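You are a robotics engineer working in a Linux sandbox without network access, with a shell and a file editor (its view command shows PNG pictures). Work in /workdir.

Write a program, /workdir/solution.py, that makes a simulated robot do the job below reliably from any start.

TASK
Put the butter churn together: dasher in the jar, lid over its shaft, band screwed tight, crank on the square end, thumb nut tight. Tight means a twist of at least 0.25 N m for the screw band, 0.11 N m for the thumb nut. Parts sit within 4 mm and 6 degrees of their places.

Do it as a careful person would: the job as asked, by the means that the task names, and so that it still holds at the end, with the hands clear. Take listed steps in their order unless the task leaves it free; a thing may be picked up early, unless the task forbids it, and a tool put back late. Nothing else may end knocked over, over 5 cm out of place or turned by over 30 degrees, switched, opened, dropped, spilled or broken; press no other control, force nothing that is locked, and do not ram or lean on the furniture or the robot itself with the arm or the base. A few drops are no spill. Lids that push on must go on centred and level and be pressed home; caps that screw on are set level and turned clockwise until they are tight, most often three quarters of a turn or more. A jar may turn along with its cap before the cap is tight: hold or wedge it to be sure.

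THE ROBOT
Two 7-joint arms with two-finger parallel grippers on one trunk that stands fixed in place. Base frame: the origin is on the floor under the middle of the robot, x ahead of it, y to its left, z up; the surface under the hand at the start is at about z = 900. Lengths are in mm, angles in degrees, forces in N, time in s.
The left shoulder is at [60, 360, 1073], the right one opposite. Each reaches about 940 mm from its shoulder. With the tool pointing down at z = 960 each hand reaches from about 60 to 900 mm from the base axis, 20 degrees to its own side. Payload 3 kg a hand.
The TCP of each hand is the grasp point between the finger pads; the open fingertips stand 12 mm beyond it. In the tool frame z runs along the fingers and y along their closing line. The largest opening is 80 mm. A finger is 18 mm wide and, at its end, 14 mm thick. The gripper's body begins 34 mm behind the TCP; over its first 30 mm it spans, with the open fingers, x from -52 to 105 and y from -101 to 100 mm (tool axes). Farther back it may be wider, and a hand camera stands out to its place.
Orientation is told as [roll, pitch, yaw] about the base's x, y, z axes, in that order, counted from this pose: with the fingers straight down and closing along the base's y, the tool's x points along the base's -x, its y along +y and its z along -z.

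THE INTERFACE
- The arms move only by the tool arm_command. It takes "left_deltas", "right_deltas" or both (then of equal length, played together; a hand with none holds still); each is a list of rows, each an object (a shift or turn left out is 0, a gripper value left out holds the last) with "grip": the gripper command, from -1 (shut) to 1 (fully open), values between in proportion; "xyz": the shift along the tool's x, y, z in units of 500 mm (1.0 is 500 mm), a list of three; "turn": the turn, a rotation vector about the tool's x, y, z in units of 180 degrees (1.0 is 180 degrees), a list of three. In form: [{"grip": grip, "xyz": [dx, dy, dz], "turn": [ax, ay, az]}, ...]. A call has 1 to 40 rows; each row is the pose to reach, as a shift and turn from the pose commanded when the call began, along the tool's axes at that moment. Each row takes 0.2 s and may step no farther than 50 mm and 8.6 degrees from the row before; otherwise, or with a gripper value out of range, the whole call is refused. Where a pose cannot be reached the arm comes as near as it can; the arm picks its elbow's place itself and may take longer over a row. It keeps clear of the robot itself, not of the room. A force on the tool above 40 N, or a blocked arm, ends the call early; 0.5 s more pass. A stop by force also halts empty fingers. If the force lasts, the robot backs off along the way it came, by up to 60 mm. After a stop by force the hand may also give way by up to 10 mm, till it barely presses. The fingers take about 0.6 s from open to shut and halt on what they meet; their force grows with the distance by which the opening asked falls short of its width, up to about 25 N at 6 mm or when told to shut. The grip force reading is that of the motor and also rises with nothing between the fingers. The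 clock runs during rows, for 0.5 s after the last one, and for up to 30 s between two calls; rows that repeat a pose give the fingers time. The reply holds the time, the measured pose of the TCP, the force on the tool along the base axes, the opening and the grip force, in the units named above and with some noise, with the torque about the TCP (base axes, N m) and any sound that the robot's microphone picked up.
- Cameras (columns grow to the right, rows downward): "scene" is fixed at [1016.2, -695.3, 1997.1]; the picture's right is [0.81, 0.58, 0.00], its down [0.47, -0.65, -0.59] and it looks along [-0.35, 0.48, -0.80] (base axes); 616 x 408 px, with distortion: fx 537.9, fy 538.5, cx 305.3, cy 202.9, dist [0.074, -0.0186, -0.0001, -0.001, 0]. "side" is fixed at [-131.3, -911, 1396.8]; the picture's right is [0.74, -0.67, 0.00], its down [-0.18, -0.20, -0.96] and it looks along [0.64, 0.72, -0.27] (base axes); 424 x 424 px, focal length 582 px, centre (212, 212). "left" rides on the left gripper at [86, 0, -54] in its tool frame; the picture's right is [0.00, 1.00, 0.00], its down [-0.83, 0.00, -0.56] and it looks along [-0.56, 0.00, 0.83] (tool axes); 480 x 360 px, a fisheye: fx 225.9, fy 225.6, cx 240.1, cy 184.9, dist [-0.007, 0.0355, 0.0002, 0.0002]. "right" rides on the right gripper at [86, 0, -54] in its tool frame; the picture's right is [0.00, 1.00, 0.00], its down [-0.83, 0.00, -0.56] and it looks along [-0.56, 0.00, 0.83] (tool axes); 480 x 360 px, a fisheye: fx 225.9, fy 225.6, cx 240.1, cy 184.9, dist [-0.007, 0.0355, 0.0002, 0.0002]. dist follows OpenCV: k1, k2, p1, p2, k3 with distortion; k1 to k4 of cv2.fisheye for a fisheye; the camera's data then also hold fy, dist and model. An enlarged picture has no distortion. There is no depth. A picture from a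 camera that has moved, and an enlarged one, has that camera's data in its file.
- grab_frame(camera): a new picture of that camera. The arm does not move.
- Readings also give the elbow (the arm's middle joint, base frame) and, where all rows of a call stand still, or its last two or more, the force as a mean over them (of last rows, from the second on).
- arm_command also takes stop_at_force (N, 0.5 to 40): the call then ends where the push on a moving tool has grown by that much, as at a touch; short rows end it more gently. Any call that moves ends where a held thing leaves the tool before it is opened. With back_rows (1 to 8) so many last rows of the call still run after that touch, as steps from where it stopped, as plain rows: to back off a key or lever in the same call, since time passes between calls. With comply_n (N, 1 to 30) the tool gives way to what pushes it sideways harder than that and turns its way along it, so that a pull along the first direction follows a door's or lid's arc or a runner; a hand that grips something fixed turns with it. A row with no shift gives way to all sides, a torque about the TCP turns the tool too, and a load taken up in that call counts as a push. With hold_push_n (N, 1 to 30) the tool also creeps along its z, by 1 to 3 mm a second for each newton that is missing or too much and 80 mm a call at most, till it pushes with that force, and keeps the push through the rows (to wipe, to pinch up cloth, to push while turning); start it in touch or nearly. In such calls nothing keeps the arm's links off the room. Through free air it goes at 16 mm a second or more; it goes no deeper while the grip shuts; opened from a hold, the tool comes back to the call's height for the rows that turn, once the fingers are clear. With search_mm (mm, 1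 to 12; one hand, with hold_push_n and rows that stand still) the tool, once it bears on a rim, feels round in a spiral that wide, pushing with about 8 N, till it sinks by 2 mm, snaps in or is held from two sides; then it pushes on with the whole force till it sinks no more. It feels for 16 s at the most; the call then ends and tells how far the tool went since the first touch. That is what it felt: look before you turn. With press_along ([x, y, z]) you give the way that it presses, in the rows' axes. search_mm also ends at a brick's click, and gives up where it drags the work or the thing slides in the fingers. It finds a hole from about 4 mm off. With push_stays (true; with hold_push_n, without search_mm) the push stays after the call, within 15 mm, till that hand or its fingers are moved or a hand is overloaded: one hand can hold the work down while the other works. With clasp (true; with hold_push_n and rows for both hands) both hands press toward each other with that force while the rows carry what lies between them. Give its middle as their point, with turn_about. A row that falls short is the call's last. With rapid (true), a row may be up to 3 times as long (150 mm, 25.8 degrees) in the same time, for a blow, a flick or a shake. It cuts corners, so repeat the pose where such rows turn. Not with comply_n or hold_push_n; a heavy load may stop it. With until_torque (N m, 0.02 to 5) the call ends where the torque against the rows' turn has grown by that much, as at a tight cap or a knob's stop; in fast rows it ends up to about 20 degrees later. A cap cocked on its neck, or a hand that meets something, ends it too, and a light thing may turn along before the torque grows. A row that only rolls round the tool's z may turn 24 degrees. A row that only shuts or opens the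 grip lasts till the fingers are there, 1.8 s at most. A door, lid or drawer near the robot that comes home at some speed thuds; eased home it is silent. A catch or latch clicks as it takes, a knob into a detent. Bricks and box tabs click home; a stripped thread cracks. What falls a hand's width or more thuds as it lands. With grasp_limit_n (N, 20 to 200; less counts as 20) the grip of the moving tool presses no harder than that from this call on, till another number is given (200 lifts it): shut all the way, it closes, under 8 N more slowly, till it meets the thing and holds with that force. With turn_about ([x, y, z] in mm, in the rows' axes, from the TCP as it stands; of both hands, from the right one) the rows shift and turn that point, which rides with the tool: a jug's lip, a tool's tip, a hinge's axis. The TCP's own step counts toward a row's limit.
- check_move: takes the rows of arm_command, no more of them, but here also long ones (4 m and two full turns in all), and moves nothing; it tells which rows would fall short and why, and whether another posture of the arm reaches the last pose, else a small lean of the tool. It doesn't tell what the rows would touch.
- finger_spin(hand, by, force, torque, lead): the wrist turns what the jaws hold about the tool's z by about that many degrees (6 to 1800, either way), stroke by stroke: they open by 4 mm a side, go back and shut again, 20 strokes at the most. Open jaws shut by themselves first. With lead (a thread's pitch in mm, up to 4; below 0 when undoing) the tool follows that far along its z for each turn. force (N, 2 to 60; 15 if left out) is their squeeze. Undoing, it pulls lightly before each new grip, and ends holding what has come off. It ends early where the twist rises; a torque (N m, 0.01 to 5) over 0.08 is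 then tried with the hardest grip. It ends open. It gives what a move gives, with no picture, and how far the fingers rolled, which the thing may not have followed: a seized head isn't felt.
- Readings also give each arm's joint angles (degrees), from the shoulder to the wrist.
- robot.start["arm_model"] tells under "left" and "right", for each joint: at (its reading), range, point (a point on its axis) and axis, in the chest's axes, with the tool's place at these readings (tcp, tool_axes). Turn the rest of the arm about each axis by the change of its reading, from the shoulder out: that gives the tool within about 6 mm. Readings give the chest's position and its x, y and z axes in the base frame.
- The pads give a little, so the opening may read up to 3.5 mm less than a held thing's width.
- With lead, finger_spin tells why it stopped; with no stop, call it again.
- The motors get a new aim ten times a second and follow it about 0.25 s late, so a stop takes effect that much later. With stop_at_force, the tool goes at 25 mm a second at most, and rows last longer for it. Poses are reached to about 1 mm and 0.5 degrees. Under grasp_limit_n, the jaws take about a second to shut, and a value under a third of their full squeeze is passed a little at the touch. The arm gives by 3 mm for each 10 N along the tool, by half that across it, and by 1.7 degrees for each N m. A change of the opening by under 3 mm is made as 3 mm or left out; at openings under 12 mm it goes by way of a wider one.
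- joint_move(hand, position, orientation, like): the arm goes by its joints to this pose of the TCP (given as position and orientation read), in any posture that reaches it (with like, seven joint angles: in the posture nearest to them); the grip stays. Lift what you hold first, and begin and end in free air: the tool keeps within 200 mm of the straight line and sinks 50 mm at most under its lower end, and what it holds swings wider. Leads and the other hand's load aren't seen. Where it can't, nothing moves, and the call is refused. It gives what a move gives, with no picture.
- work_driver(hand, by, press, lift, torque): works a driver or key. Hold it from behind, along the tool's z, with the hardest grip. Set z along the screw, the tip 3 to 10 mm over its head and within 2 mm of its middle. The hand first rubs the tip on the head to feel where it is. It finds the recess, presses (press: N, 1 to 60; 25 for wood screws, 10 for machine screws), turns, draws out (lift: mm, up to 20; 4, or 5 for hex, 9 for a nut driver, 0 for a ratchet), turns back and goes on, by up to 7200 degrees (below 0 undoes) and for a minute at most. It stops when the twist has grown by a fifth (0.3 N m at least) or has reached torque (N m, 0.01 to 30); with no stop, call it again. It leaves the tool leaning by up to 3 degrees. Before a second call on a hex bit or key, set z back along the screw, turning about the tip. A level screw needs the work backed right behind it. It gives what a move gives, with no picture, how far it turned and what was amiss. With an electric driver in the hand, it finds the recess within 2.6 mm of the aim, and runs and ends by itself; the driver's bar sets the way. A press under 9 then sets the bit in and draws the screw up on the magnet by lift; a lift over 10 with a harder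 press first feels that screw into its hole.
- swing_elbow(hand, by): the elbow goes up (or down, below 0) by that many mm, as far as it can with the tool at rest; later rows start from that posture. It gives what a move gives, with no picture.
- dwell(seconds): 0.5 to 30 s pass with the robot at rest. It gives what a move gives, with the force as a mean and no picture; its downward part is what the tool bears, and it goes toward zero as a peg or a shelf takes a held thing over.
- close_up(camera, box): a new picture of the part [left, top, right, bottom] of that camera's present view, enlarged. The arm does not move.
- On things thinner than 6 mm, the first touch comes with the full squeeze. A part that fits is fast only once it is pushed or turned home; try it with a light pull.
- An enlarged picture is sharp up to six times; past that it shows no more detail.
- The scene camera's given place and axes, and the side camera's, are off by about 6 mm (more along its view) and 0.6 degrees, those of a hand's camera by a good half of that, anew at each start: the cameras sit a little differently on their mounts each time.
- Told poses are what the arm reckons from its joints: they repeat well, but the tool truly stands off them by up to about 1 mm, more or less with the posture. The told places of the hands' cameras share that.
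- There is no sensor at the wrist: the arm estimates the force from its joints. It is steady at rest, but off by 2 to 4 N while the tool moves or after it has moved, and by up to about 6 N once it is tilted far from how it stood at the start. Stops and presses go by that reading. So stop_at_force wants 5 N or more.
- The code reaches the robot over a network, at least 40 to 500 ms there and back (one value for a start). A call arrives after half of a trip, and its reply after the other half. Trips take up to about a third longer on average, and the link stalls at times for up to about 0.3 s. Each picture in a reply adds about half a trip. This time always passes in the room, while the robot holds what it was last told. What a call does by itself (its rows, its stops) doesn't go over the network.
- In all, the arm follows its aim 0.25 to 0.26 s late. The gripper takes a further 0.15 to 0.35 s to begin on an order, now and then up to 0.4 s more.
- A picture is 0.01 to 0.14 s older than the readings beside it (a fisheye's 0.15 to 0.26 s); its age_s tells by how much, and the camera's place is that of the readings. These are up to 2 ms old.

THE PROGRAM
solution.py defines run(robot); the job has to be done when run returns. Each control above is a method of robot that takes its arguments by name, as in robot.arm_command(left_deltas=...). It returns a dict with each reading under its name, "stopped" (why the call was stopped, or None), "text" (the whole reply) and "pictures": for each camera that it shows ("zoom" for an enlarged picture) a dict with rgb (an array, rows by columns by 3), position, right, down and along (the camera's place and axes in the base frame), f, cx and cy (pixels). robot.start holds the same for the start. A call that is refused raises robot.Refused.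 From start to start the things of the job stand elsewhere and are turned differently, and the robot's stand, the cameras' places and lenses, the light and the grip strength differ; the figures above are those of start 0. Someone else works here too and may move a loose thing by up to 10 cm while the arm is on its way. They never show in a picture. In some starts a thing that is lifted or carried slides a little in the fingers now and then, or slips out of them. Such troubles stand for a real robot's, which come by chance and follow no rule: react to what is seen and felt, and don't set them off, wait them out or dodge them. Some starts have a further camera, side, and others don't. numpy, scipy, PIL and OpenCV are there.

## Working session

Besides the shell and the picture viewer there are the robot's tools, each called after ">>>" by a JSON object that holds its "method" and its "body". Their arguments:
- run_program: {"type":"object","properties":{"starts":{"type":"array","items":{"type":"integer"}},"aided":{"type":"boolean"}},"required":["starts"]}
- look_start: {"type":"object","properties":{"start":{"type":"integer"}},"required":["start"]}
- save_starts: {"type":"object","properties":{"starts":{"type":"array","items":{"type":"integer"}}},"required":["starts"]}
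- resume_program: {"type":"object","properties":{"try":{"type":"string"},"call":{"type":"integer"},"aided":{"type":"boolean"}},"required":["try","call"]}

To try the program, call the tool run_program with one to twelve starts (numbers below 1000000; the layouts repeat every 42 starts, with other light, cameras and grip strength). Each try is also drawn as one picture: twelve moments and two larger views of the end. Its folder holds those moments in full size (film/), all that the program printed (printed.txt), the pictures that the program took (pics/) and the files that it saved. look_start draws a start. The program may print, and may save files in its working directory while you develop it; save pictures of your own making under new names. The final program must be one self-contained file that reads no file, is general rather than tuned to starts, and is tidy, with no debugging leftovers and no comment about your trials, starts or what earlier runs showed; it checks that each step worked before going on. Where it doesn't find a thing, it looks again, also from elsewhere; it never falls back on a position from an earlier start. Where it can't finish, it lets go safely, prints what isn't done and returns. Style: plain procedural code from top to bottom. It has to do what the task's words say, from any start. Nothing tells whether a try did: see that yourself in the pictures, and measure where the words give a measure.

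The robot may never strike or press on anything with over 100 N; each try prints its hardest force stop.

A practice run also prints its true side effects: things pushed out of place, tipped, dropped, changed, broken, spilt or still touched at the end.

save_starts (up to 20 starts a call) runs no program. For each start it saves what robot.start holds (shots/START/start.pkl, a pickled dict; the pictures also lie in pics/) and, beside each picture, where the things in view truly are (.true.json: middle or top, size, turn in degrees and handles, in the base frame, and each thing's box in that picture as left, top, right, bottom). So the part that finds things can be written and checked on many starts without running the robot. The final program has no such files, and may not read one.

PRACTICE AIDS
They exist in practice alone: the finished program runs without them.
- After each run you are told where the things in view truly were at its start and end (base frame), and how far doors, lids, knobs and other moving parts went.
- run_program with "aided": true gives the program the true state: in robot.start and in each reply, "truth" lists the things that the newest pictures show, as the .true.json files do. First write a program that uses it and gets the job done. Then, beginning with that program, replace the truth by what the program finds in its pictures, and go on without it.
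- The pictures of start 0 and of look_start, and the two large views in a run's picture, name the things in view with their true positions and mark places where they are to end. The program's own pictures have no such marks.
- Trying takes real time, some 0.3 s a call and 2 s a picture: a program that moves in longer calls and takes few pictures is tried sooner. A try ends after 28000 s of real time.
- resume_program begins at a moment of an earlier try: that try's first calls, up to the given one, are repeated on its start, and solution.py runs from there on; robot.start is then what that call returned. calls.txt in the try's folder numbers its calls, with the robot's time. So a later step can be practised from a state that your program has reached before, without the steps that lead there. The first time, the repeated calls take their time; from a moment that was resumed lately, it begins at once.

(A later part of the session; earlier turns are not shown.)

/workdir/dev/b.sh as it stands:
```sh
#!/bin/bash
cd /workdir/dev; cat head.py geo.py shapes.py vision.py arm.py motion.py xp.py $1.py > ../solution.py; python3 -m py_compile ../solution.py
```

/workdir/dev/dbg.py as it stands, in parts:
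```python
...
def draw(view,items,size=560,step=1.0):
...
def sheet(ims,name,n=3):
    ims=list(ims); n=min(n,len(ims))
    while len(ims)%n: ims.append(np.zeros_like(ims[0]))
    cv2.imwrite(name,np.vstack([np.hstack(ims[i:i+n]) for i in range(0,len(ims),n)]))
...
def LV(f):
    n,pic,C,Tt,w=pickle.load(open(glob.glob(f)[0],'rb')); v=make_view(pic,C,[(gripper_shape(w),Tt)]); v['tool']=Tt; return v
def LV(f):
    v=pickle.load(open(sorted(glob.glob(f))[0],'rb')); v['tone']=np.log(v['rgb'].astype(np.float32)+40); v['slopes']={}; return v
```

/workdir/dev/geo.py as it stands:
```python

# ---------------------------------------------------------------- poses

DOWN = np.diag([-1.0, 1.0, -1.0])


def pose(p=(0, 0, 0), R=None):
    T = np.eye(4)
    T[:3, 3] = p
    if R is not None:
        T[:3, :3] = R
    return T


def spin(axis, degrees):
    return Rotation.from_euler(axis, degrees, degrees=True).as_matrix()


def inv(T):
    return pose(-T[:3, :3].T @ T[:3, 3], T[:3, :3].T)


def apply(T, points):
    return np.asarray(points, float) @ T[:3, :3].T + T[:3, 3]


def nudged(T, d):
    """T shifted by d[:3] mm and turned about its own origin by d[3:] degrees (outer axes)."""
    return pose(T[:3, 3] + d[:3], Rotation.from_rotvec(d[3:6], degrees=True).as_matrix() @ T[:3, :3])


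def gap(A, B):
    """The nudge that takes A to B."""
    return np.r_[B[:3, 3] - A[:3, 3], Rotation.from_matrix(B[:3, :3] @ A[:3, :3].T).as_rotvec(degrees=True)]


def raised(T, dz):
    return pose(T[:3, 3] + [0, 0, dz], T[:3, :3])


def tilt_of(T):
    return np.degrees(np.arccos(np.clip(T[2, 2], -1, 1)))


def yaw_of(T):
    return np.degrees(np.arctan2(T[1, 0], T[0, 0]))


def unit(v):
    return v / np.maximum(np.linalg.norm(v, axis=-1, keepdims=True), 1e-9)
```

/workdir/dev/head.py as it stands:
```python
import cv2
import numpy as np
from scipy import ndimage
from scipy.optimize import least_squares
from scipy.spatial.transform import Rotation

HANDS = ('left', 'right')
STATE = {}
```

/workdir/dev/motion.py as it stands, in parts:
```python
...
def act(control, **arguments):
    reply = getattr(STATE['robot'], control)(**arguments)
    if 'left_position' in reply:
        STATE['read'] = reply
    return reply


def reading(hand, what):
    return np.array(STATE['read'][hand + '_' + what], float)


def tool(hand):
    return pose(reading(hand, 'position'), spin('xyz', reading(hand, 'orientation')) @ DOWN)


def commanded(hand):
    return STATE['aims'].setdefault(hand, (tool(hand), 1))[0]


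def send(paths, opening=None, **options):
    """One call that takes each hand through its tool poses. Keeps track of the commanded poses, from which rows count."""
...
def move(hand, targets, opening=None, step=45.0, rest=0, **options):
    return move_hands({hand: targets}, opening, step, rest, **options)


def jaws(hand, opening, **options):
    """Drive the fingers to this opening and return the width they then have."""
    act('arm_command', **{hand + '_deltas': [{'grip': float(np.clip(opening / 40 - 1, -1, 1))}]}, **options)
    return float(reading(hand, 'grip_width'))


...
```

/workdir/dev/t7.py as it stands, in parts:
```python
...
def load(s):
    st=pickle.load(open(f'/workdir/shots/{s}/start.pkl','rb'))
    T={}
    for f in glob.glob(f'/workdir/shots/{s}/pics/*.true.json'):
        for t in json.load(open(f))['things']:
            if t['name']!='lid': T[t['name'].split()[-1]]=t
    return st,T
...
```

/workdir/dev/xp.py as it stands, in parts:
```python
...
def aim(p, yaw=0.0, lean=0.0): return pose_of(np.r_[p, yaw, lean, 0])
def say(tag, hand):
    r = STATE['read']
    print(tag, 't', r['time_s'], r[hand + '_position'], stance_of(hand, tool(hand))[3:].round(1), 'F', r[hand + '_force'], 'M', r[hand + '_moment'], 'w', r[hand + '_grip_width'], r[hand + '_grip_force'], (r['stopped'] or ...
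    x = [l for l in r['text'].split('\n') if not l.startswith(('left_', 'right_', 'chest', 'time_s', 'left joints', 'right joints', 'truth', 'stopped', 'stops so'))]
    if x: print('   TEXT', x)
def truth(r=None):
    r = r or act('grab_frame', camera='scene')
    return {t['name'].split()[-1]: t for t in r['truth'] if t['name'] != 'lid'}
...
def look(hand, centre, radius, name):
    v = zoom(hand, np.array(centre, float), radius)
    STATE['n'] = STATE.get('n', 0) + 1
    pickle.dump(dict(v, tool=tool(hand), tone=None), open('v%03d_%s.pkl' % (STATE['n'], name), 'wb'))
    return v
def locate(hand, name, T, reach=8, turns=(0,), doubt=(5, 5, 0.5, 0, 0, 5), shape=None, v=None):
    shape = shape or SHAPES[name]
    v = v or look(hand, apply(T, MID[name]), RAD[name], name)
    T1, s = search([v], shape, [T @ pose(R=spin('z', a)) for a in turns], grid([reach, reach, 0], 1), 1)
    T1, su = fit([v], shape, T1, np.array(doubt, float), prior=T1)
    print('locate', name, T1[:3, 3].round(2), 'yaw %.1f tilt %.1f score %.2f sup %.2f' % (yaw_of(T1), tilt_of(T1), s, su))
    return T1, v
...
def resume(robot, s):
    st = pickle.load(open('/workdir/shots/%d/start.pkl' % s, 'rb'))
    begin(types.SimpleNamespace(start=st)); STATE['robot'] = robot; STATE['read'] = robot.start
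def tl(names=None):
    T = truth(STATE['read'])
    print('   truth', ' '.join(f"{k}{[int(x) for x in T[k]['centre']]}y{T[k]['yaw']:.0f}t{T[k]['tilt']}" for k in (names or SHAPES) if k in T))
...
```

>>> {"method": "resume_program", "body": {"try": "023_start20", "call": 314, "aided": true}}

```text
start 20: the program ran to its end; ended at 578 s after 14 calls; force stops 0; side effects: none; picture: runs/024_start20/film.png
truly, at the start (base frame, mm): churn jar middle [537.0, 13.0, 975.0], turned 52.0 degrees; wooden dasher middle [661.0, 24.0, 999.0], turned 143.0 degrees; churn lid middle [550.0, 129.0, 916.0], turned -97.0 degrees; crank middle [606.0, -314.0, 921.0], turned 20.0 degrees; screw band middle [547.0, -232.0, 908.0], turned 21.0 degrees; thumb nut middle [527.0, -127.0, 907.0], turned 67.0 degrees; measuring cup middle [820.0, 190.0, 926.0], turned -15.0 degrees; sponge middle [800.0, 360.0, 916.0]; mesh strainer middle [770.0, -291.0, 1018.0], turned -38.0 degrees; spoon middle [810.0, 70.0, 909.0], turned 10.0 degrees; lid middle [980.0, 90.0, 1031.0], turned -55.0 degrees; mixing bowl middle [811.0, -324.0, 974.0], turned -90.0 degrees; heavy cream carton middle [980.0, 90.0, 966.0], turned -55.0 degrees; top drawer middle [695.0, 125.0, 778.0], slid to 0.0 (shut 0.0, open 465.0); raisin dish middle [980.0, 210.0, 923.0], turned -90.0 degrees; salt shaker middle [766.0, -444.0, 935.0], turned -90.0 degrees
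truly, at the end (base frame, mm): churn jar middle [540.0, 23.0, 975.0], turned -179.0 degrees; wooden dasher middle [541.0, 23.0, 1006.0], turned 69.0 degrees; churn lid middle [540.0, 23.0, 1061.0], turned 122.0 degrees; crank middle [514.0, 34.0, 1098.0], turned 159.0 degrees; screw band middle [540.0, 23.0, 1046.0], turned 77.0 degrees; thumb nut middle [540.0, 23.0, 1105.0], turned 67.0 degrees; measuring cup middle [820.0, 190.0, 926.0], turned -15.0 degrees; spoon middle [810.0, 70.0, 909.0], turned 10.0 degrees; top drawer middle [695.0, 125.0, 778.0], slid to 0.0 (shut 0.0, open 465.0); mesh strainer middle [779.0, -308.0, 1018.0], turned -34.0 degrees
truly, parts that move: top drawer slides from 0 (shut) to 465 (open) mm: 0 at the start, 0 to 0 on the way, 0 at the end; second drawer slides from 0 (shut) to 465 (open) mm: 0 at the start, 0 to 0 on the way, 0 at the end
3.01 times; it has an f, cx and cy of its own
spin t 491.1 [539.5, 23.4, 1118.4] [-0.5 -0.1 -0.4] F [-1.2, 0.7, 0.9] M [0.05, -0.09, 0.03] w 30.1 0.1 
   TEXT ['fingers rolled: 360.0', 'strokes: 3']
   TRUTH jar[540, 23, 975]y-178t0 dasher[540, 22, 1006]y-78t0 crank[568, 28, 1098]y12t7 nut[540, 23, 1106]y67t0
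spin t 520.0 [539.2, 22.3, 1118.1] [-0.9 -0.  -0.1] F [-0.6, 1.4, 0.4] M [0.0, -0.14, 0.12] w 31.1 0.1 
   TEXT ['fingers rolled: 360.0', 'strokes: 3']
   TRUTH jar[540, 23, 975]y-178t0 dasher[540, 23, 1006]y-41t0 crank[559, 44, 1098]y49t7 nut[540, 23, 1106]y66t0
spin t 549.0 [540.3, 22.4, 1118.8] [-0.6 -0.1  0.4] F [0.0, 0.4, 0.0] M [0.06, 0.04, 0.06] w 31.1 0.1 
   TEXT ['fingers rolled: 360.0', 'strokes: 3']
   TRUTH jar[540, 23, 975]y-179t0 dasher[540, 22, 1006]y31t0 crank[526, 48, 1098]y121t7 nut[540, 23, 1105]y67t0
spin t 577.6 [540.7, 22.9, 1118.3] [-0.6 -0.   0.4] F [-0.1, 1.6, 1.1] M [-0.11, 0.03, -0.03] w 31.1 0.0 
   TEXT ['fingers rolled: 360.0', 'strokes: 3']
   TRUTH jar[540, 23, 975]y-179t0 dasher[541, 23, 1006]y69t0 crank[514, 34, 1098]y159t7 nut[540, 23, 1105]y67t0
```

```bash
cd /workdir/dev; cat > t13.py <<'EOF'
exec(open('/workdir/dev/dbg.py').read())
F=[f for a in sys.argv[2:] for f in sorted(glob.glob('/workdir/runs/%s*/v*.pkl'%a))]
n=int(sys.argv[1])
sheet([draw(LV(f),[],1600//n) for f in F],'/workdir/v/a.png',n)
EOF
python3 t13.py 4 023 024
```

```text
(no output)
```

View /workdir/v/a.png

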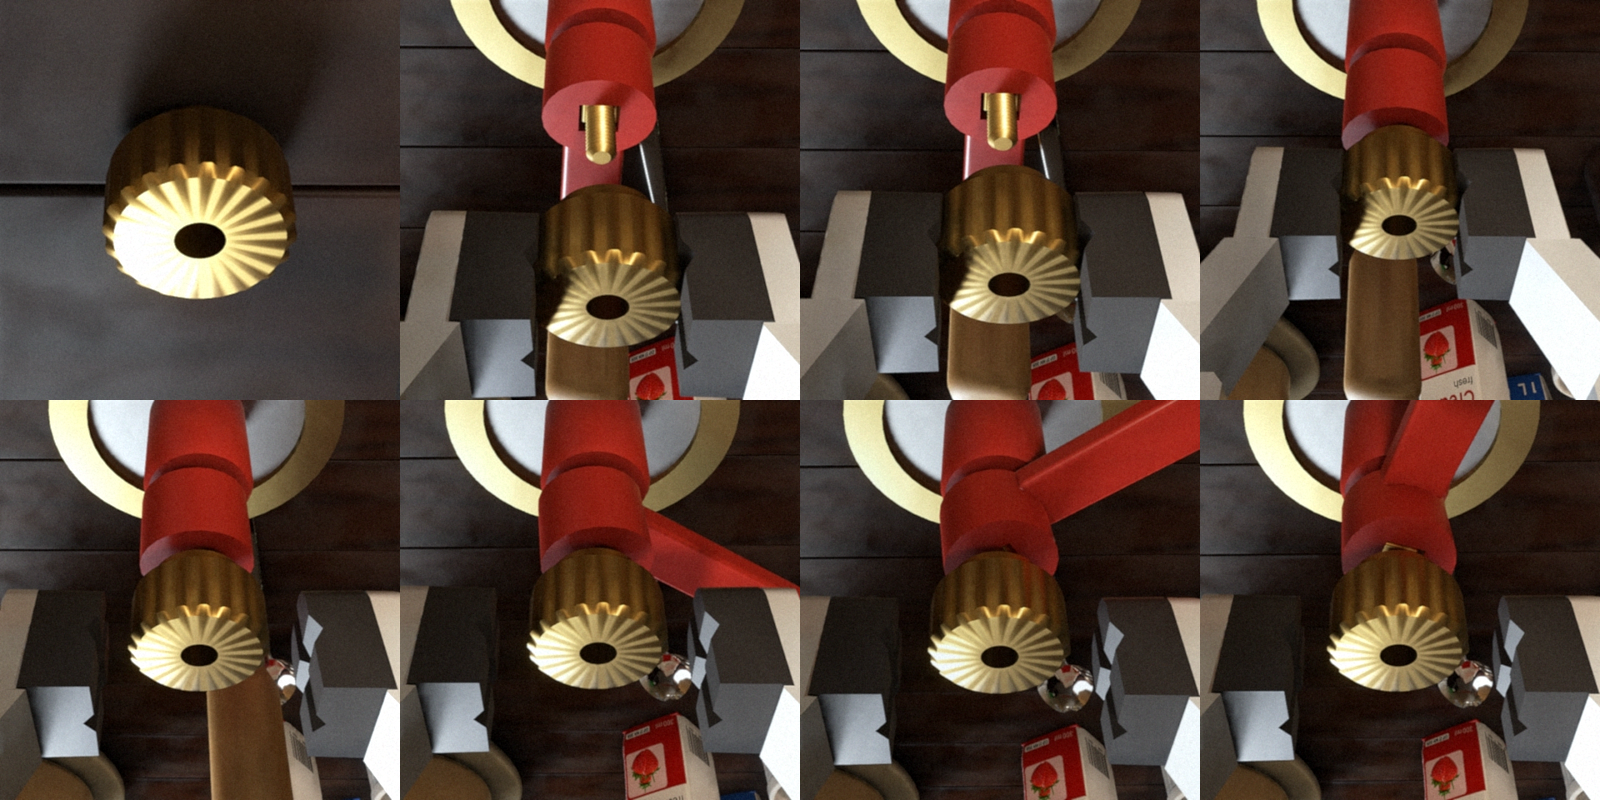

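```bash
cd /workdir/dev; tail -1 ../runs/024_start20/calls.txt; cat > e22.py <<'EOF'
def run(robot):
    resume(robot, 20)
    STATE['mounts'] = pickle.load(open('/workdir/runs/018_start20/mount.pkl', 'rb'))
    h = 'right'; act('grab_frame', camera='scene')
    N = pose([540, 22.6, 1100.5])
    for k, push in enumerate((6, 12, 18, 24)):
        move(h, aim(N[:3, 3] + [0, 0, 14], 70), 32, rest=1)
        N, v = locate(h, 'nut', N, 2, doubt=(3, 3, 1, 0, 0, 0))
        g = aim(N[:3, 3] + [0, 0, 13], 70)
        move(h, g); jaws(h, 0); say('grip', h); tl(['jar', 'dasher', 'nut'])
        send({h: [g] * 6}, hold_push_n=push); say('push', h)
        g = commanded(h)
        send({h: [g @ pose(R=spin('z', 15 * i)) for i in range(1, 9)]}, hold_push_n=push); say('turn', h); tl(['jar', 'dasher', 'crank', 'nut'])
        jaws(h, 32); say('open', h)
EOF
./b.sh e22
```

```text
328 577.9 s close_up
```

>>> {"method": "resume_program", "body": {"try": "024_start20", "call": 328, "aided": true}}

```text
start 20: the program ran to its end; ended at 625 s after 29 calls; force stops 0; side effects: none; picture: runs/025_start20/film.png
truly, at the start (base frame, mm): churn jar middle [537.0, 13.0, 975.0], turned 52.0 degrees; wooden dasher middle [661.0, 24.0, 999.0], turned 143.0 degrees; churn lid middle [550.0, 129.0, 916.0], turned -97.0 degrees; crank middle [606.0, -314.0, 921.0], turned 20.0 degrees; screw band middle [547.0, -232.0, 908.0], turned 21.0 degrees; thumb nut middle [527.0, -127.0, 907.0], turned 67.0 degrees; measuring cup middle [820.0, 190.0, 926.0], turned -15.0 degrees; sponge middle [800.0, 360.0, 916.0]; mesh strainer middle [770.0, -291.0, 1018.0], turned -38.0 degrees; spoon middle [810.0, 70.0, 909.0], turned 10.0 degrees; lid middle [980.0, 90.0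, 1031.0], turned -55.0 degrees; mixing bowl middle [811.0, -324.0, 974.0], turned -90.0 degrees; heavy cream carton middle [980.0, 90.0, 966.0], turned -55.0 degrees; top drawer middle [695.0, 125.0, 778.0], slid to 0.0 (shut 0.0, open 465.0); raisin dish middle [980.0, 210.0, 923.0], turned -90.0 degrees; salt shaker middle [766.0, -444.0, 935.0], turned -90.0 degrees
truly, at the end (base frame, mm): churn jar middle [540.0, 23.0, 975.0], turned -179.0 degrees; churn lid middle [540.0, 23.0, 1061.0], turned 122.0 degrees; crank middle [514.0, 34.0, 1098.0], turned 159.0 degrees; screw band middle [540.0, 23.0, 1046.0], turned 77.0 degrees; thumb nut middle [540.0, 23.0, 1104.0], turned -43.0 degrees; measuring cup middle [820.0, 190.0, 926.0], turned -15.0 degrees; spoon middle [810.0, 70.0, 909.0], turned 10.0 degrees; top drawer middle [695.0, 125.0, 778.0], slid to 0.0 (shut 0.0, open 465.0); mesh strainer middle [779.0, -308.0, 1018.0], turned -34.0 degrees
truly, parts that move: top drawer slides from 0 (shut) to 465 (open) mm: 0 at the start, 0 to 0 on the way, 0 at the end
, 23, 1105]y67t0
push t 584.9 [539.2, 21.7, 1113.0] [70.2  0.1 -0.3] F [0.9, 0.5, 5.9] M [-0.02, 0.09, 0.05] w 19.9 42.9 
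turn t 587.3 [539.2, 22.8, 1112.9] [-49.7  -0.    0.1] F [0.5, 2.4, 5.2] M [0.31, -0.1, 0.06] w 19.9 43.0 
   truth jar[540, 23, 975]y-179t0 dasher[540, 22, 1006]y68t0 crank[513, 33, 1098]y158t7 nut[540, 22, 1105]y-53t0
open t 588.9 [539.0, 23.1, 1112.9] [-49.4  -0.    0.2] F [-0.1, 0.8, -0.3] M [0.1, -0.05, 0.1] w 31.8 0.2 
locate nut [ 538.93   22.02 1099.63] yaw 0.0 tilt 0.0 score 0.53 sup 0.69
grip t 595.1 [538.8, 21.6, 1113.0] [69.9 -0.2  0. ] F [-0.2, 0.9, 2.2] M [-0.11, -0.16, 0.1] w 19.2 42.9 
   truth jar[540, 23, 975]y-179t0 dasher[540, 23, 1006]y69t0 nut[540, 23, 1105]y-52t0
push t 596.9 [539.0, 21.6, 1112.8] [69.9  0.7 -0.2] F [0.1, 1.7, 12.1] M [-0.18, -0.06, 0.05] w 18.9 43.2 
turn t 599.2 [538.9, 23.3, 1112.6] [-49.9  -0.1   0.3] F [-0.6, 2.1, 11.7] M [0.19, 0.02, 0.16] w 18.5 43.0 
   truth jar[540, 23, 975]y-179t0 dasher[540, 23, 1006]y69t0 crank[513, 33, 1098]y159t7 nut[540, 22, 1105]y-164t0
open t 600.8 [538.8, 23.4, 1112.7] [-49.9  -0.    0.4] F [0.1, -0.1, 2.0] M [0.17, 0.08, 0.09] w 31.8 0.0 
locate nut [ 539.27   22.49 1099.41] yaw 0.0 tilt 0.0 score 0.58 sup 0.67
grip t 607.3 [539.1, 21.8, 1112.6] [69.9  0.2  0. ] F [-0.8, 0.4, 0.5] M [0.08, -0.02, -0.02] w 19.6 42.6 
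   truth jar[540, 23, 975]y-179t0 dasher[540, 23, 1006]y69t0 nut[540, 23, 1105]y-164t0
push t 609.1 [539.5, 22.1, 1112.4] [70.   0.6 -0.2] F [-3.7, -2.4, 17.9] M [0.12, 0.05, 0.0] w 19.6 42.5 
turn t 611.4 [538.6, 23.7, 1112.2] [-50.    0.1   0.5] F [1.2, 1.7, 18.0] M [0.09, 0.23, -0.09] w 19.6 43.3 
   truth jar[540, 23, 975]y-179t0 dasher[540, 23, 1006]y69t0 crank[513, 33, 1098]y159t7 nut[540, 22, 1105]y75t0
open t 613.0 [538.5, 23.9, 1112.4] [-50.    0.1   0.5] F [0.9, 0.7, 0.8] M [0.04, 0.17, -0.05] w 31.5 0.1 
locate nut [ 539.28   22.65 1099.32] yaw 0.0 tilt 0.0 score 0.54 sup 0.70
grip t 619.4 [539.2, 22.6, 1112.6] [69.9  0.2  0.2] F [0.0, 0.6, 1.4] M [0.03, 0.03, 0.1] w 19.9 43.1 
   truth jar[540, 23, 975]y-179t0 nut[540, 23, 1105]y75t0
push t 621.2 [539.9, 23.2, 1112.0] [69.8  0.8 -0.2] F [-0.6, -0.9, 23.4] M [0.03, -0.01, 0.09] w 19.9 42.9 
turn t 623.4 [539.9, 23.8, 1111.7] [-50.1   0.2   0.5] F [-0.5, 0.5, 22.2] M [-0.16, 0.0, 0.05] w 19.9 42.8 
   truth jar[540, 23, 975]y-179t0 crank[514, 34, 1098]y159t7 nut[540, 23, 1104]y-43t0
open t 625.1 [539.7, 24.0, 1111.8] [-50.    0.2   0.5] F [-0.3, 1.2, 0.9] M [-0.01, 0.04, 0.08] w 31.8 0.0
```

```bash
cd /workdir/dev; tail -1 ../runs/025_start20/calls.txt; cat > e23.py <<'EOF'
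def rel():
    T = truth(STATE['read'])
    if 'crank' not in T or 'nut' not in T: T = truth()
    return (T['nut']['yaw'] - T['crank']['yaw']) % 360, T['crank']['yaw'], T['crank']['tilt'], T['nut']['centre'], T['jar']['yaw']
def roll(h, degrees, step, **o):
    rows = [{'turn': [0, 0, a / 180]} for a in np.linspace(0, degrees, int(abs(degrees) / step) + 2)[1:]]
    STATE['aims'].pop(h, None)
    return act('arm_command', **{h + '_deltas': rows}, **o)
def run(robot):
    resume(robot, 20)
    h = 'right'; act('grab_frame', camera='scene')
    move(h, aim([539.3, 22.7, 1112], 200), 32)
    last = rel()
    for k in range(10):
        z = tool(h)[2, 3]
        jaws(h, 0); g = commanded(h)
        send({h: [g] * 3}, hold_push_n=10)
        roll(h, 270, 22, hold_push_n=10); say('turn', h); now = rel(); print(now)
        jaws(h, 32)
        if abs((now[1] - last[1] + 180) % 360 - 180) > 20: break
        last = now
        move(h, aim([539.3, 22.7, tool(h)[2, 3]], -70)); roll(h, -270, 22)
    look(h, [540, 23, 1100], 30, 'nut_on')
EOF
./b.sh e23
```

```text
357 625.1 s arm_command
```

>>> {"method": "resume_program", "body": {"try": "025_start20", "call": 357, "aided": true}}

```text
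start 20: the program ran to its end; ended at 665 s after 20 calls; force stops 0; side effects: none; picture: runs/026_start20/film.png
truly, at the start (base frame, mm): churn jar middle [537.0, 13.0, 975.0], turned 52.0 degrees; wooden dasher middle [661.0, 24.0, 999.0], turned 143.0 degrees; churn lid middle [550.0, 129.0, 916.0], turned -97.0 degrees; crank middle [606.0, -314.0, 921.0], turned 20.0 degrees; screw band middle [547.0, -232.0, 908.0], turned 21.0 degrees; thumb nut middle [527.0, -127.0, 907.0], turned 67.0 degrees; measuring cup middle [820.0, 190.0, 926.0], turned -15.0 degrees; sponge middle [800.0, 360.0, 916.0]; mesh strainer middle [770.0, -291.0, 1018.0], turned -38.0 degrees; spoon middle [810.0, 70.0, 909.0], turned 10.0 degrees; lid middle [980.0, 90.0, 1031.0], turned -55.0 degrees; mixing bowl middle [811.0, -324.0, 974.0], turned -90.0 degrees; heavy cream carton middle [980.0, 90.0, 966.0], turned -55.0 degrees; top drawer middle [695.0, 125.0, 778.0], slid to 0.0 (shut 0.0, open 465.0); raisin dish middle [980.0, 210.0, 923.0], turned -90.0 degrees; salt shaker middle [766.0, -444.0, 935.0], turned -90.0 degrees
truly, at the end (base frame, mm): churn jar middle [536.0, 26.0, 975.0], turned 170.0 degrees; churn lid middle [537.0, 26.0, 1061.0], turned 110.0 degrees; crank middle [530.0, -2.0, 1098.0], turned -104.0 degrees; screw band middle [536.0, 26.0, 1046.0], turned 65.0 degrees; thumb nut middle [537.0, 26.0, 1103.0], turned -136.0 degrees; measuring cup middle [820.0, 190.0, 926.0], turned -15.0 degrees; spoon middle [810.0, 70.0, 909.0], turned 10.0 degrees; top drawer middle [695.0, 125.0, 778.0], slid to 0.0 (shut 0.0, open 465.0); mesh strainer middle [779.0, -308.0, 1018.0], turned -34.0 degrees
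truly, parts that move: top drawer slides from 0 (shut) to 465 (open) mm: 0 at the start, 0 to 0 on the way, 0 at the end
turn t 639.3 [540.1, 22.5, 1112.1] [-70.5  -0.1   0.3] F [1.6, -0.5, 9.7] M [0.05, 0.05, -0.07] w 18.5 42.3 
(246.0, 156.0, 7, [540.0, 24.0, 1104.0], -179.0)
turn t 651.4 [539.4, 22.0, 1106.8] [-70.1  -0.1   0.1] F [2.6, -2.4, 8.7] M [0.09, 0.06, 0.1] w 18.9 42.8 
(348.0, 144.0, 3, [539.0, 24.0, 1103.0], -180.0)
turn t 663.5 [537.5, 25.1, 1101.2] [-69.5  -0.2  -0.2] F [-1.1, 1.2, 10.5] M [0.17, -0.02, 0.21] w 19.2 43.2 
(338.0, -115.0, 0, [537.0, 26.0, 1103.0], 170.0)
```

```bash
cd /workdir/dev; tail -1 ../runs/026_start20/calls.txt; cat > e23.py <<'EOF'
def rel():
    T = truth(STATE['read'])
    if 'crank' not in T or 'nut' not in T: T = truth()
    return (T['nut']['yaw'] - T['crank']['yaw']) % 360, T['crank']['yaw'], T['crank']['tilt'], T['nut']['centre'], T['jar']['yaw']
def roll(h, degrees, step, **o):
    rows = [{'turn': [0, 0, a / 180]} for a in np.linspace(0, degrees, int(abs(degrees) / step) + 2)[1:]]
    STATE['aims'].pop(h, None)
    return act('arm_command', **{h + '_deltas': rows}, **o)
def run(robot):
    resume(robot, 20)
    STATE['mounts'] = pickle.load(open('/workdir/runs/018_start20/mount.pkl', 'rb'))
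    h = 'right'; act('grab_frame', camera='scene')
    N = pose([536.5, 26, 1097.5])
    move(h, aim(N[:3, 3] + [0, 0, 14], -70), 32); roll(h, -270, 22)
    last = rel()
    for k in range(10):
        move(h, aim(N[:3, 3] + [0, 0, 14], 200), 32, rest=1)
        N, v = locate(h, 'nut', N, 2, doubt=(3, 3, 1, 0, 0, 0))
        g = aim(N[:3, 3] + [0, 0, 13], 200); move(h, g)
        jaws(h, 0)
        send({h: [g] * 3}, hold_push_n=10)
        roll(h, 270, 22, hold_push_n=10); say('turn', h); now = rel(); print(now)
        jaws(h, 32); print('   opened', tool(h)[:3, 3])
        move(h, aim(N[:3, 3] + [0, 0, 14], -70)); roll(h, -270, 22)
        if abs((now[1] - last[1] + 180) % 360 - 180) > 30: break
        last = now
    look(h, [540, 23, 1100], 30, 'nut_on')
EOF
./b.sh e23
```

```text
377 665.2 s close_up
```

>>> {"method": "resume_program", "body": {"try": "026_start20", "call": 377, "aided": true}}

```text
start 20: the program ran to its end; ended at 727 s after 40 calls; force stops 0; side effects: none; picture: runs/027_start20/film.png
truly, at the start (base frame, mm): churn jar middle [537.0, 13.0, 975.0], turned 52.0 degrees; wooden dasher middle [661.0, 24.0, 999.0], turned 143.0 degrees; churn lid middle [550.0, 129.0, 916.0], turned -97.0 degrees; crank middle [606.0, -314.0, 921.0], turned 20.0 degrees; screw band middle [547.0, -232.0, 908.0], turned 21.0 degrees; thumb nut middle [527.0, -127.0, 907.0], turned 67.0 degrees; measuring cup middle [820.0, 190.0, 926.0], turned -15.0 degrees; sponge middle [800.0, 360.0, 916.0]; mesh strainer middle [770.0, -291.0, 1018.0], turned -38.0 degrees; spoon middle [810.0, 70.0, 909.0], turned 10.0 degrees; lid middle [980.0, 90.0, 1031.0], turned -55.0 degrees; mixing bowl middle [811.0, -324.0, 974.0], turned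 -90.0 degrees; heavy cream carton middle [980.0, 90.0, 966.0], turned -55.0 degrees; top drawer middle [695.0, 125.0, 778.0], slid to 0.0 (shut 0.0, open 465.0); raisin dish middle [980.0, 210.0, 923.0], turned -90.0 degrees; salt shaker middle [766.0, -444.0, 935.0], turned -90.0 degrees
truly, at the end (base frame, mm): churn jar middle [540.0, 24.0, 975.0], turned 163.0 degrees; churn lid middle [540.0, 24.0, 1061.0], turned 103.0 degrees; crank middle [515.0, 33.0, 1101.0], turned 159.0 degrees; screw band middle [540.0, 24.0, 1046.0], turned 58.0 degrees; thumb nut middle [540.0, 23.0, 1101.0], turned -137.0 degrees; measuring cup middle [820.0, 190.0, 926.0], turned -15.0 degrees; spoon middle [810.0, 70.0, 909.0], turned 10.0 degrees; top drawer middle [695.0, 125.0, 778.0], slid to 0.0 (shut 0.0, open 465.0); mesh strainer middle [779.0, -308.0, 1018.0], turned -34.0 degrees
truly, parts that move: top drawer slides from 0 (shut) to 465 (open) mm: 0 at the start, 0 to 0 on the way, 0 at the end
locate nut [ 537.64   24.69 1097.51] yaw -0.0 tilt 0.0 score 0.61 sup 0.73
turn t 678.2 [536.8, 25.8, 1109.9] [-70.1  -0.2   0.3] F [-1.8, 2.1, 11.6] M [0.01, 0.1, 0.01] w 18.5 43.1 
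(61.0, -108.0, 7, [537.0, 26.0, 1103.0], 170.0)
   opened [ 536.6   25.7 1110. ]
locate nut [ 537.38   24.71 1096.98] yaw -0.0 tilt 0.0 score 0.59 sup 0.71
turn t 692.4 [537.1, 24.9, 1109.6] [-70.2  -0.    0.3] F [0.2, 2.5, 10.4] M [0.06, 0.43, 0.0] w 18.5 43.5 
(153.0, -110.0, 5, [537.0, 25.0, 1102.0], 169.0)
   opened [ 537.    24.9 1109.6]
locate nut [ 537.66   24.44 1096.12] yaw 0.0 tilt 0.0 score 0.59 sup 0.71
turn t 706.6 [537.3, 25.4, 1109.1] [-70.1  -0.2   0.3] F [-1.4, 2.8, 11.3] M [0.12, -0.06, 0.09] w 18.5 43.1 
(248.0, -115.0, 2, [537.0, 26.0, 1101.0], 169.0)
   opened [ 537.3   25.4 1109. ]
locate nut [ 537.88   24.64 1096.11] yaw 0.0 tilt 0.0 score 0.63 sup 0.70
turn t 720.8 [539.2, 24.1, 1108.6] [-70.3   0.1   0.1] F [3.0, 0.7, 9.4] M [0.06, 0.31, -0.03] w 18.5 43.3 
(64.0, 159.0, 0, [540.0, 24.0, 1101.0], 163.0)
   opened [ 539.7   23.8 1108.5]
```

```bash
cd /workdir/dev; tail -1 ../runs/027_start20/calls.txt; cat > e24.py <<'EOF'
def rel():
    T = truth(STATE['read'])
    if 'crank' not in T or 'nut' not in T: T = truth()
    return (T['nut']['yaw'] - T['crank']['yaw']) % 360, T['crank']['yaw'], T['jar']['yaw']
def roll(h, degrees, step, **o):
    rows = [{'turn': [0, 0, a / 180]} for a in np.linspace(0, degrees, int(abs(degrees) / step) + 2)[1:]]
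    STATE['aims'].pop(h, None)
    return act('arm_command', **{h + '_deltas': rows}, **o)
def run(robot):
    resume(robot, 20)
    STATE['mounts'] = pickle.load(open('/workdir/runs/018_start20/mount.pkl', 'rb'))
    h = 'right'; act('grab_frame', camera='scene')
    N = pose([540, 23.5, 1096])
    move(h, aim(N[:3, 3] + [0, 0, 14], 60), 32, rest=1)
    N, v = locate(h, 'nut', N, 2, doubt=(3, 3, 1, 0, 0, 0))
    for push in (10,) * 3 + (20,) * 4 + (29,) * 5:
        g = aim(N[:3, 3] + [0, 0, 13], 60); move(h, g)
        jaws(h, 0); m0 = reading(h, 'moment')[2]
        send({h: [g] * 6}, hold_push_n=push); m1 = reading(h, 'moment')[2]
        roll(h, 24, 4, hold_push_n=push); m2 = reading(h, 'moment')[2]; f = reading(h, 'force'); y = reading(h, 'orientation')[2]; now = rel()
        jaws(h, 32); m3 = reading(h, 'moment')[2]
        print(push, f, 'M', m0, m1, m2, m3, 'dyaw %.1f' % (reading(h, 'orientation')[2] - y), now, rel(), tool(h)[2, 3])
EOF
./b.sh e24
```

```text
417 726.5 s close_up
```

>>> {"method": "resume_program", "body": {"try": "027_start20", "call": 417, "aided": true}}

```text
start 20: the program ran to its end; ended at 828 s after 63 calls; force stops 0; side effects: none; picture: runs/028_start20/film.png
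truly, at the start (base frame, mm): churn jar middle [537.0, 13.0, 975.0], turned 52.0 degrees; wooden dasher middle [661.0, 24.0, 999.0], turned 143.0 degrees; churn lid middle [550.0, 129.0, 916.0], turned -97.0 degrees; crank middle [606.0, -314.0, 921.0], turned 20.0 degrees; screw band middle [547.0, -232.0, 908.0], turned 21.0 degrees; thumb nut middle [527.0, -127.0, 907.0], turned 67.0 degrees; measuring cup middle [820.0, 190.0, 926.0], turned -15.0 degrees; sponge middle [800.0, 360.0, 916.0]; mesh strainer middle [770.0, -291.0, 1018.0], turned -38.0 degrees; spoon middle [810.0, 70.0, 909.0], turned 10.0 degrees; lid middle [980.0, 90.0, 1031.0], turned -55.0 degrees; mixing bowl middle [811.0, -324.0, 974.0], turned -90.0 degrees; heavy cream carton middle [980.0, 90.0, 966.0], turned -55.0 degrees; top drawer middle [695.0, 125.0, 778.0], slid to 0.0 (shut 0.0, open 465.0); raisin dish middle [980.0, 210.0, 923.0], turned -90.0 degrees; salt shaker middle [766.0, -444.0, 935.0], turned -90.0 degrees
truly, at the end (base frame, mm): churn jar middle [547.0, 38.0, 975.0], turned 123.0 degrees; churn lid middle [548.0, 38.0, 1061.0], turned 64.0 degrees; crank middle [569.0, 21.0, 1101.0], turned -40.0 degrees; screw band middle [547.0, 38.0, 1046.0], turned 19.0 degrees; thumb nut middle [549.0, 39.0, 1101.0], turned -28.0 degrees; measuring cup middle [820.0, 190.0, 926.0], turned -15.0 degrees; spoon middle [810.0, 70.0, 909.0], turned 10.0 degrees; top drawer middle [695.0, 125.0, 778.0], slid to 0.0 (shut 0.0, open 465.0); mesh strainer middle [779.0, -308.0, 1018.0], turned -34.0 degrees
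truly, parts that move: top drawer slides from 0 (shut) to 465 (open) mm: 0 at the start, 0 to 0 on the way, 0 at the end
locate nut [ 539.04   22.67 1095.65] yaw -0.0 tilt 0.0 score 0.42 sup 0.66
10 [ 2.9  1.8 11.5] M 0.02 0.03 0.04 -0.05 dyaw 0.0 (61.0, 133.0, 163.0) (61.0, 133.0, 163.0) 1108.7
10 [0.7 1.7 9.9] M -0.02 -0.03 0.15 0.15 dyaw -0.1 (42.0, 129.0, 162.0) (42.0, 129.0, 162.0) 1103.0
10 [-0.1 -0.2  9.4] M 0.02 0.01 0.12 0.09 dyaw 0.0 (42.0, 106.0, 162.0) (42.0, 106.0, 162.0) 1102.7
20 [-3.5  1.8 21. ] M 0.05 0.01 0.18 0.06 dyaw -0.1 (36.0, 91.0, 157.0) (35.0, 91.0, 157.0) 1103.0
20 [ 2.4  2.5 18. ] M 0.1 0.17 0.07 0.04 dyaw -0.1 (35.0, 68.0, 144.0) (35.0, 68.0, 144.0) 1096.5
20 [ 0.4 -0.9  0.6] M -0.07 0.05 0.04 0.03 dyaw 0.0 (35.0, 67.0, 145.0) (35.0, 66.0, 145.0) 1086.3
20 [-2.9  0.7 19.8] M -0.05 0.06 0.07 0.07 dyaw 0.0 (22.0, 44.0, 137.0) (22.0, 45.0, 137.0) 1107.1
29 [-4.7  6.8 27. ] M -0.03 0.06 0.14 0.1 dyaw 0.0 (12.0, 30.0, 124.0) (13.0, 4.0, 123.0) 1093.9
29 [-7.5 -2.8 28.6] M 0.09 0.32 0.11 0.09 dyaw 0.1 (12.0, 5.0, 123.0) (12.0, -18.0, 123.0) 1090.3
29 [-7.8 -4.7 31.1] M 0.04 0.14 0.23 0.06 dyaw 0.1 (13.0, -17.0, 123.0) (13.0, -41.0, 123.0) 1089.8
29 [-6.9 -2.1 29.2] M -0.04 0.17 0.09 0.08 dyaw 0.0 (12.0, -33.0, 123.0) (13.0, -44.0, 123.0) 1090.0
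29 [-8.7 -3.2 29.1] M 0.05 0.15 0.02 -0.03 dyaw 0.1 (12.0, -34.0, 123.0) (12.0, -40.0, 123.0) 1089.9
```

```bash
cd /workdir/dev; sed -i "s/(tool(hand), 1))\[0\]/(tool(hand), 0))[0]/" motion.py; cat > e24.py <<'EOF'
def rel():
    T = truth(STATE['read'])
    if 'crank' not in T or 'nut' not in T: T = truth()
    return (T['nut']['yaw'] - T['crank']['yaw']) % 360, T['crank']['yaw'], T['jar']['yaw'], T['jar']['centre'][:2]
def run(robot):
    resume(robot, 20)
    STATE['mounts'] = pickle.load(open('/workdir/runs/018_start20/mount.pkl', 'rb'))
    h = 'right'; act('grab_frame', camera='scene')
    print(truth()['nut'])
    N = pose([540, 23.5, 1096])
    for push in (3, 3, 5, 5, 7, 7, 9, 9):
        move(h, aim(N[:3, 3] + [0, 0, 14], 60), 32, rest=1)
        N, v = locate(h, 'nut', N, 2, doubt=(3, 3, 1, 0, 0, 0))
        g = aim(N[:3, 3] + [0, 0, 12], 60); move(h, g)
        jaws(h, 0); M = [reading(h, 'moment')[2]]
        g = raised(commanded(h), -push)
        send({h: [g] * 2}); M.append(reading(h, 'moment')[2])
        for a in range(10, 51, 10):
            STATE['aims'][h] = (g @ pose(R=spin('z', a - 10)), 6)
            send({h: [g @ pose(R=spin('z', a - 5)), g @ pose(R=spin('z', a))]}); M.append(reading(h, 'moment')[2])
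        f = reading(h, 'force'); now = rel()
        STATE['aims'][h] = (g @ pose(R=spin('z', a)), 6)
        send({h: [raised(g, push) @ pose(R=spin('z', a))]})
        jaws(h, 32); M.append(reading(h, 'moment')[2])
        print(push, f, 'M', np.array(M), now, rel(), tool(h)[2, 3])
EOF
./b.sh e24
```

```text
(no output)
```

>>> {"method": "resume_program", "body": {"try": "027_start20", "call": 417, "aided": true}}

```text
start 20: the program ran to its end; ended at 832 s after 98 calls; force stops 0; side effects: none; picture: runs/029_start20/film.png
truly, at the start (base frame, mm): churn jar middle [537.0, 13.0, 975.0], turned 52.0 degrees; wooden dasher middle [661.0, 24.0, 999.0], turned 143.0 degrees; churn lid middle [550.0, 129.0, 916.0], turned -97.0 degrees; crank middle [606.0, -314.0, 921.0], turned 20.0 degrees; screw band middle [547.0, -232.0, 908.0], turned 21.0 degrees; thumb nut middle [527.0, -127.0, 907.0], turned 67.0 degrees; measuring cup middle [820.0, 190.0, 926.0], turned -15.0 degrees; sponge middle [800.0, 360.0, 916.0]; mesh strainer middle [770.0, -291.0, 1018.0], turned -38.0 degrees; spoon middle [810.0, 70.0, 909.0], turned 10.0 degrees; lid middle [980.0, 90.0, 1031.0], turned -55.0 degrees; mixing bowl middle [811.0, -324.0, 974.0], turned -90.0 degrees; heavy cream carton middle [980.0, 90.0, 966.0], turned -55.0 degrees; top drawer middle [695.0, 125.0, 778.0], slid to 0.0 (shut 0.0, open 465.0); raisin dish middle [980.0, 210.0, 923.0], turned -90.0 degrees; salt shaker middle [766.0, -444.0, 935.0], turned -90.0 degrees
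truly, at the end (base frame, mm): churn jar middle [540.0, 24.0, 975.0], turned 162.0 degrees; churn lid middle [540.0, 24.0, 1061.0], turned 103.0 degrees; crank middle [514.0, 32.0, 1101.0], turned 162.0 degrees; screw band middle [540.0, 24.0, 1046.0], turned 58.0 degrees; thumb nut middle [540.0, 23.0, 1101.0], turned -147.0 degrees; measuring cup middle [820.0, 190.0, 926.0], turned -15.0 degrees; spoon middle [810.0, 70.0, 909.0], turned 10.0 degrees; top drawer middle [695.0, 125.0, 778.0], slid to 0.0 (shut 0.0, open 465.0); mesh strainer middle [779.0, -308.0, 1018.0], turned -34.0 degrees
truly, parts that move: top drawer slides from 0 (shut) to 465 (open) mm: 0 at the start, 0 to 0 on the way, 0 at the end
{'name': 'thumb nut', 'centre': [540.0, 23.0, 1101.0], 'size': [21.0, 21.0, 14.0], 'yaw': -137.0, 'tilt': 0, 'foot_top_z': [1094.0, 1108.0]}
locate nut [ 539.16   23.09 1095.52] yaw -0.0 tilt 0.0 score 0.45 sup 0.68
3 [-2.   2.   5.8] M [0.06 0.06 0.12 0.18 0.16 0.21 0.07 0.03] (65.0, 103.0, 162.0, [540.0, 24.0]) (65.0, 103.0, 162.0, [540.0, 24.0]) 1107.3
locate nut [ 539.3    22.97 1095.43] yaw -0.0 tilt 0.0 score 0.46 sup 0.70
3 [0.1 0.9 6.2] M [0.09 0.08 0.03 0.14 0.07 0.04 0.08 0.03] (64.0, 58.0, 162.0, [540.0, 24.0]) (64.0, 58.0, 162.0, [540.0, 24.0]) 1107.7
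locate nut [ 539.05   23.12 1095.51] yaw -0.0 tilt 0.0 score 0.45 sup 0.70
5 [ 1.   1.3 11.2] M [0.2  0.22 0.08 0.06 0.09 0.12 0.09 0.09] (62.0, 17.0, 162.0, [540.0, 24.0]) (63.0, 16.0, 162.0, [540.0, 24.0]) 1107.5
locate nut [ 539.04   23.14 1095.57] yaw -0.0 tilt 0.0 score 0.45 sup 0.66
5 [ 0.9  1.1 10.8] M [0.15 0.14 0.2  0.1  0.02 0.11 0.04 0.04] (62.0, -29.0, 162.0, [540.0, 24.0]) (62.0, -29.0, 162.0, [540.0, 24.0]) 1107.8
locate nut [ 538.9    23.   1095.45] yaw -0.0 tilt 0.0 score 0.45 sup 0.66
7 [ 2.  2. 11.] M [ 0.02 -0.05  0.05  0.11  0.08  0.11  0.08  0.05] (58.0, -70.0, 162.0, [540.0, 24.0]) (58.0, -70.0, 162.0, [540.0, 24.0]) 1107.7
locate nut [ 538.94   23.52 1095.59] yaw -0.0 tilt 0.0 score 0.44 sup 0.70
7 [ 0.5  1.1 13.4] M [0.02 0.01 0.2  0.18 0.11 0.24 0.23 0.13] (56.0, -113.0, 162.0, [540.0, 24.0]) (56.0, -113.0, 162.0, [540.0, 24.0]) 1107.8
locate nut [ 539.     23.02 1095.59] yaw -0.0 tilt 0.0 score 0.45 sup 0.66
9 [ 0.1  1.5 15.9] M [0.08 0.04 0.2  0.1  0.18 0.19 0.22 0.13] (52.0, -154.0, 162.0, [540.0, 24.0]) (53.0, -155.0, 162.0, [540.0, 24.0]) 1107.2
locate nut [ 539.12   23.05 1095.41] yaw -0.0 tilt 0.0 score 0.48 sup 0.67
9 [ 0.5  0.2 16.9] M [ 0.09 -0.02  0.07  0.18  0.06  0.1   0.21  0.1 ] (52.0, 162.0, 162.0, [540.0, 24.0]) (51.0, 162.0, 162.0, [540.0, 24.0]) 1107.1
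```

```bash
cd /workdir/dev; tail -1 ../runs/029_start20/calls.txt; cat > e25.py <<'EOF'
def rel():
    T = truth(STATE['read'])
    if 'crank' not in T or 'nut' not in T: T = truth()
    return (T['nut']['yaw'] - T['crank']['yaw']) % 360, T['crank']['yaw'], T['jar']['yaw'], T['jar']['centre'][:2]
def run(robot):
    resume(robot, 20)
    STATE['mounts'] = pickle.load(open('/workdir/runs/018_start20/mount.pkl', 'rb'))
    h = 'right'; b = 'left'; act('grab_frame', camera='scene')
    N = pose([539.1, 23.05, 1095.5])
    move(h, aim(N[:3, 3] + [0, 0, 13], 152), 32); jaws(h, 0)
    move(h, aim(N[:3, 3] + [0, 0, 13], 125)); jaws(h, 32); print(rel())
    move(h, aim(N[:3, 3] + [0, 0, 14], 150), 32, rest=1)
    N, v = locate(h, 'nut', N, 2, doubt=(3, 3, 1, 0, 0, 0))
    k = N[:3, 3] + spin('z', 135) @ [55.3, 0, 14]
    g = aim(k, -45, 60) @ pose([0, 0, -3])
    move(b, [aim([440, 300, 1200], -45, 30), g @ pose([0, 0, -90])], 40); say('near', b); print(reading(b, 'joint angles'))
    move(b, g, step=8, stop_at_force=8); say('in', b)
    jaws(b, 21); print(rel())
    look(b, k, 60, 'knob')
    for s in range(6):
        g = aim(N[:3, 3] + [0, 0, 13], 150); move(h, g); say('back', h)
        jaws(h, 0); M = [reading(h, 'moment')[2]]; F = [reading(b, 'force')]
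        for a in range(10, 31, 10):
            send({h: [g @ pose(R=spin('z', a - 5)), g @ pose(R=spin('z', a))]}); M.append(reading(h, 'moment')[2]); F.append(reading(b, 'force'))
        say('turned', h); now = rel()
        jaws(h, 32); M.append(reading(h, 'moment')[2]); F.append(reading(b, 'force'))
        print('M', np.array(M), 'tang', np.array(F) @ spin('z', 135)[:, 1] * -0.0553, now, rel())
EOF
./b.sh e25
```

```text
515 831.9 s arm_command
```

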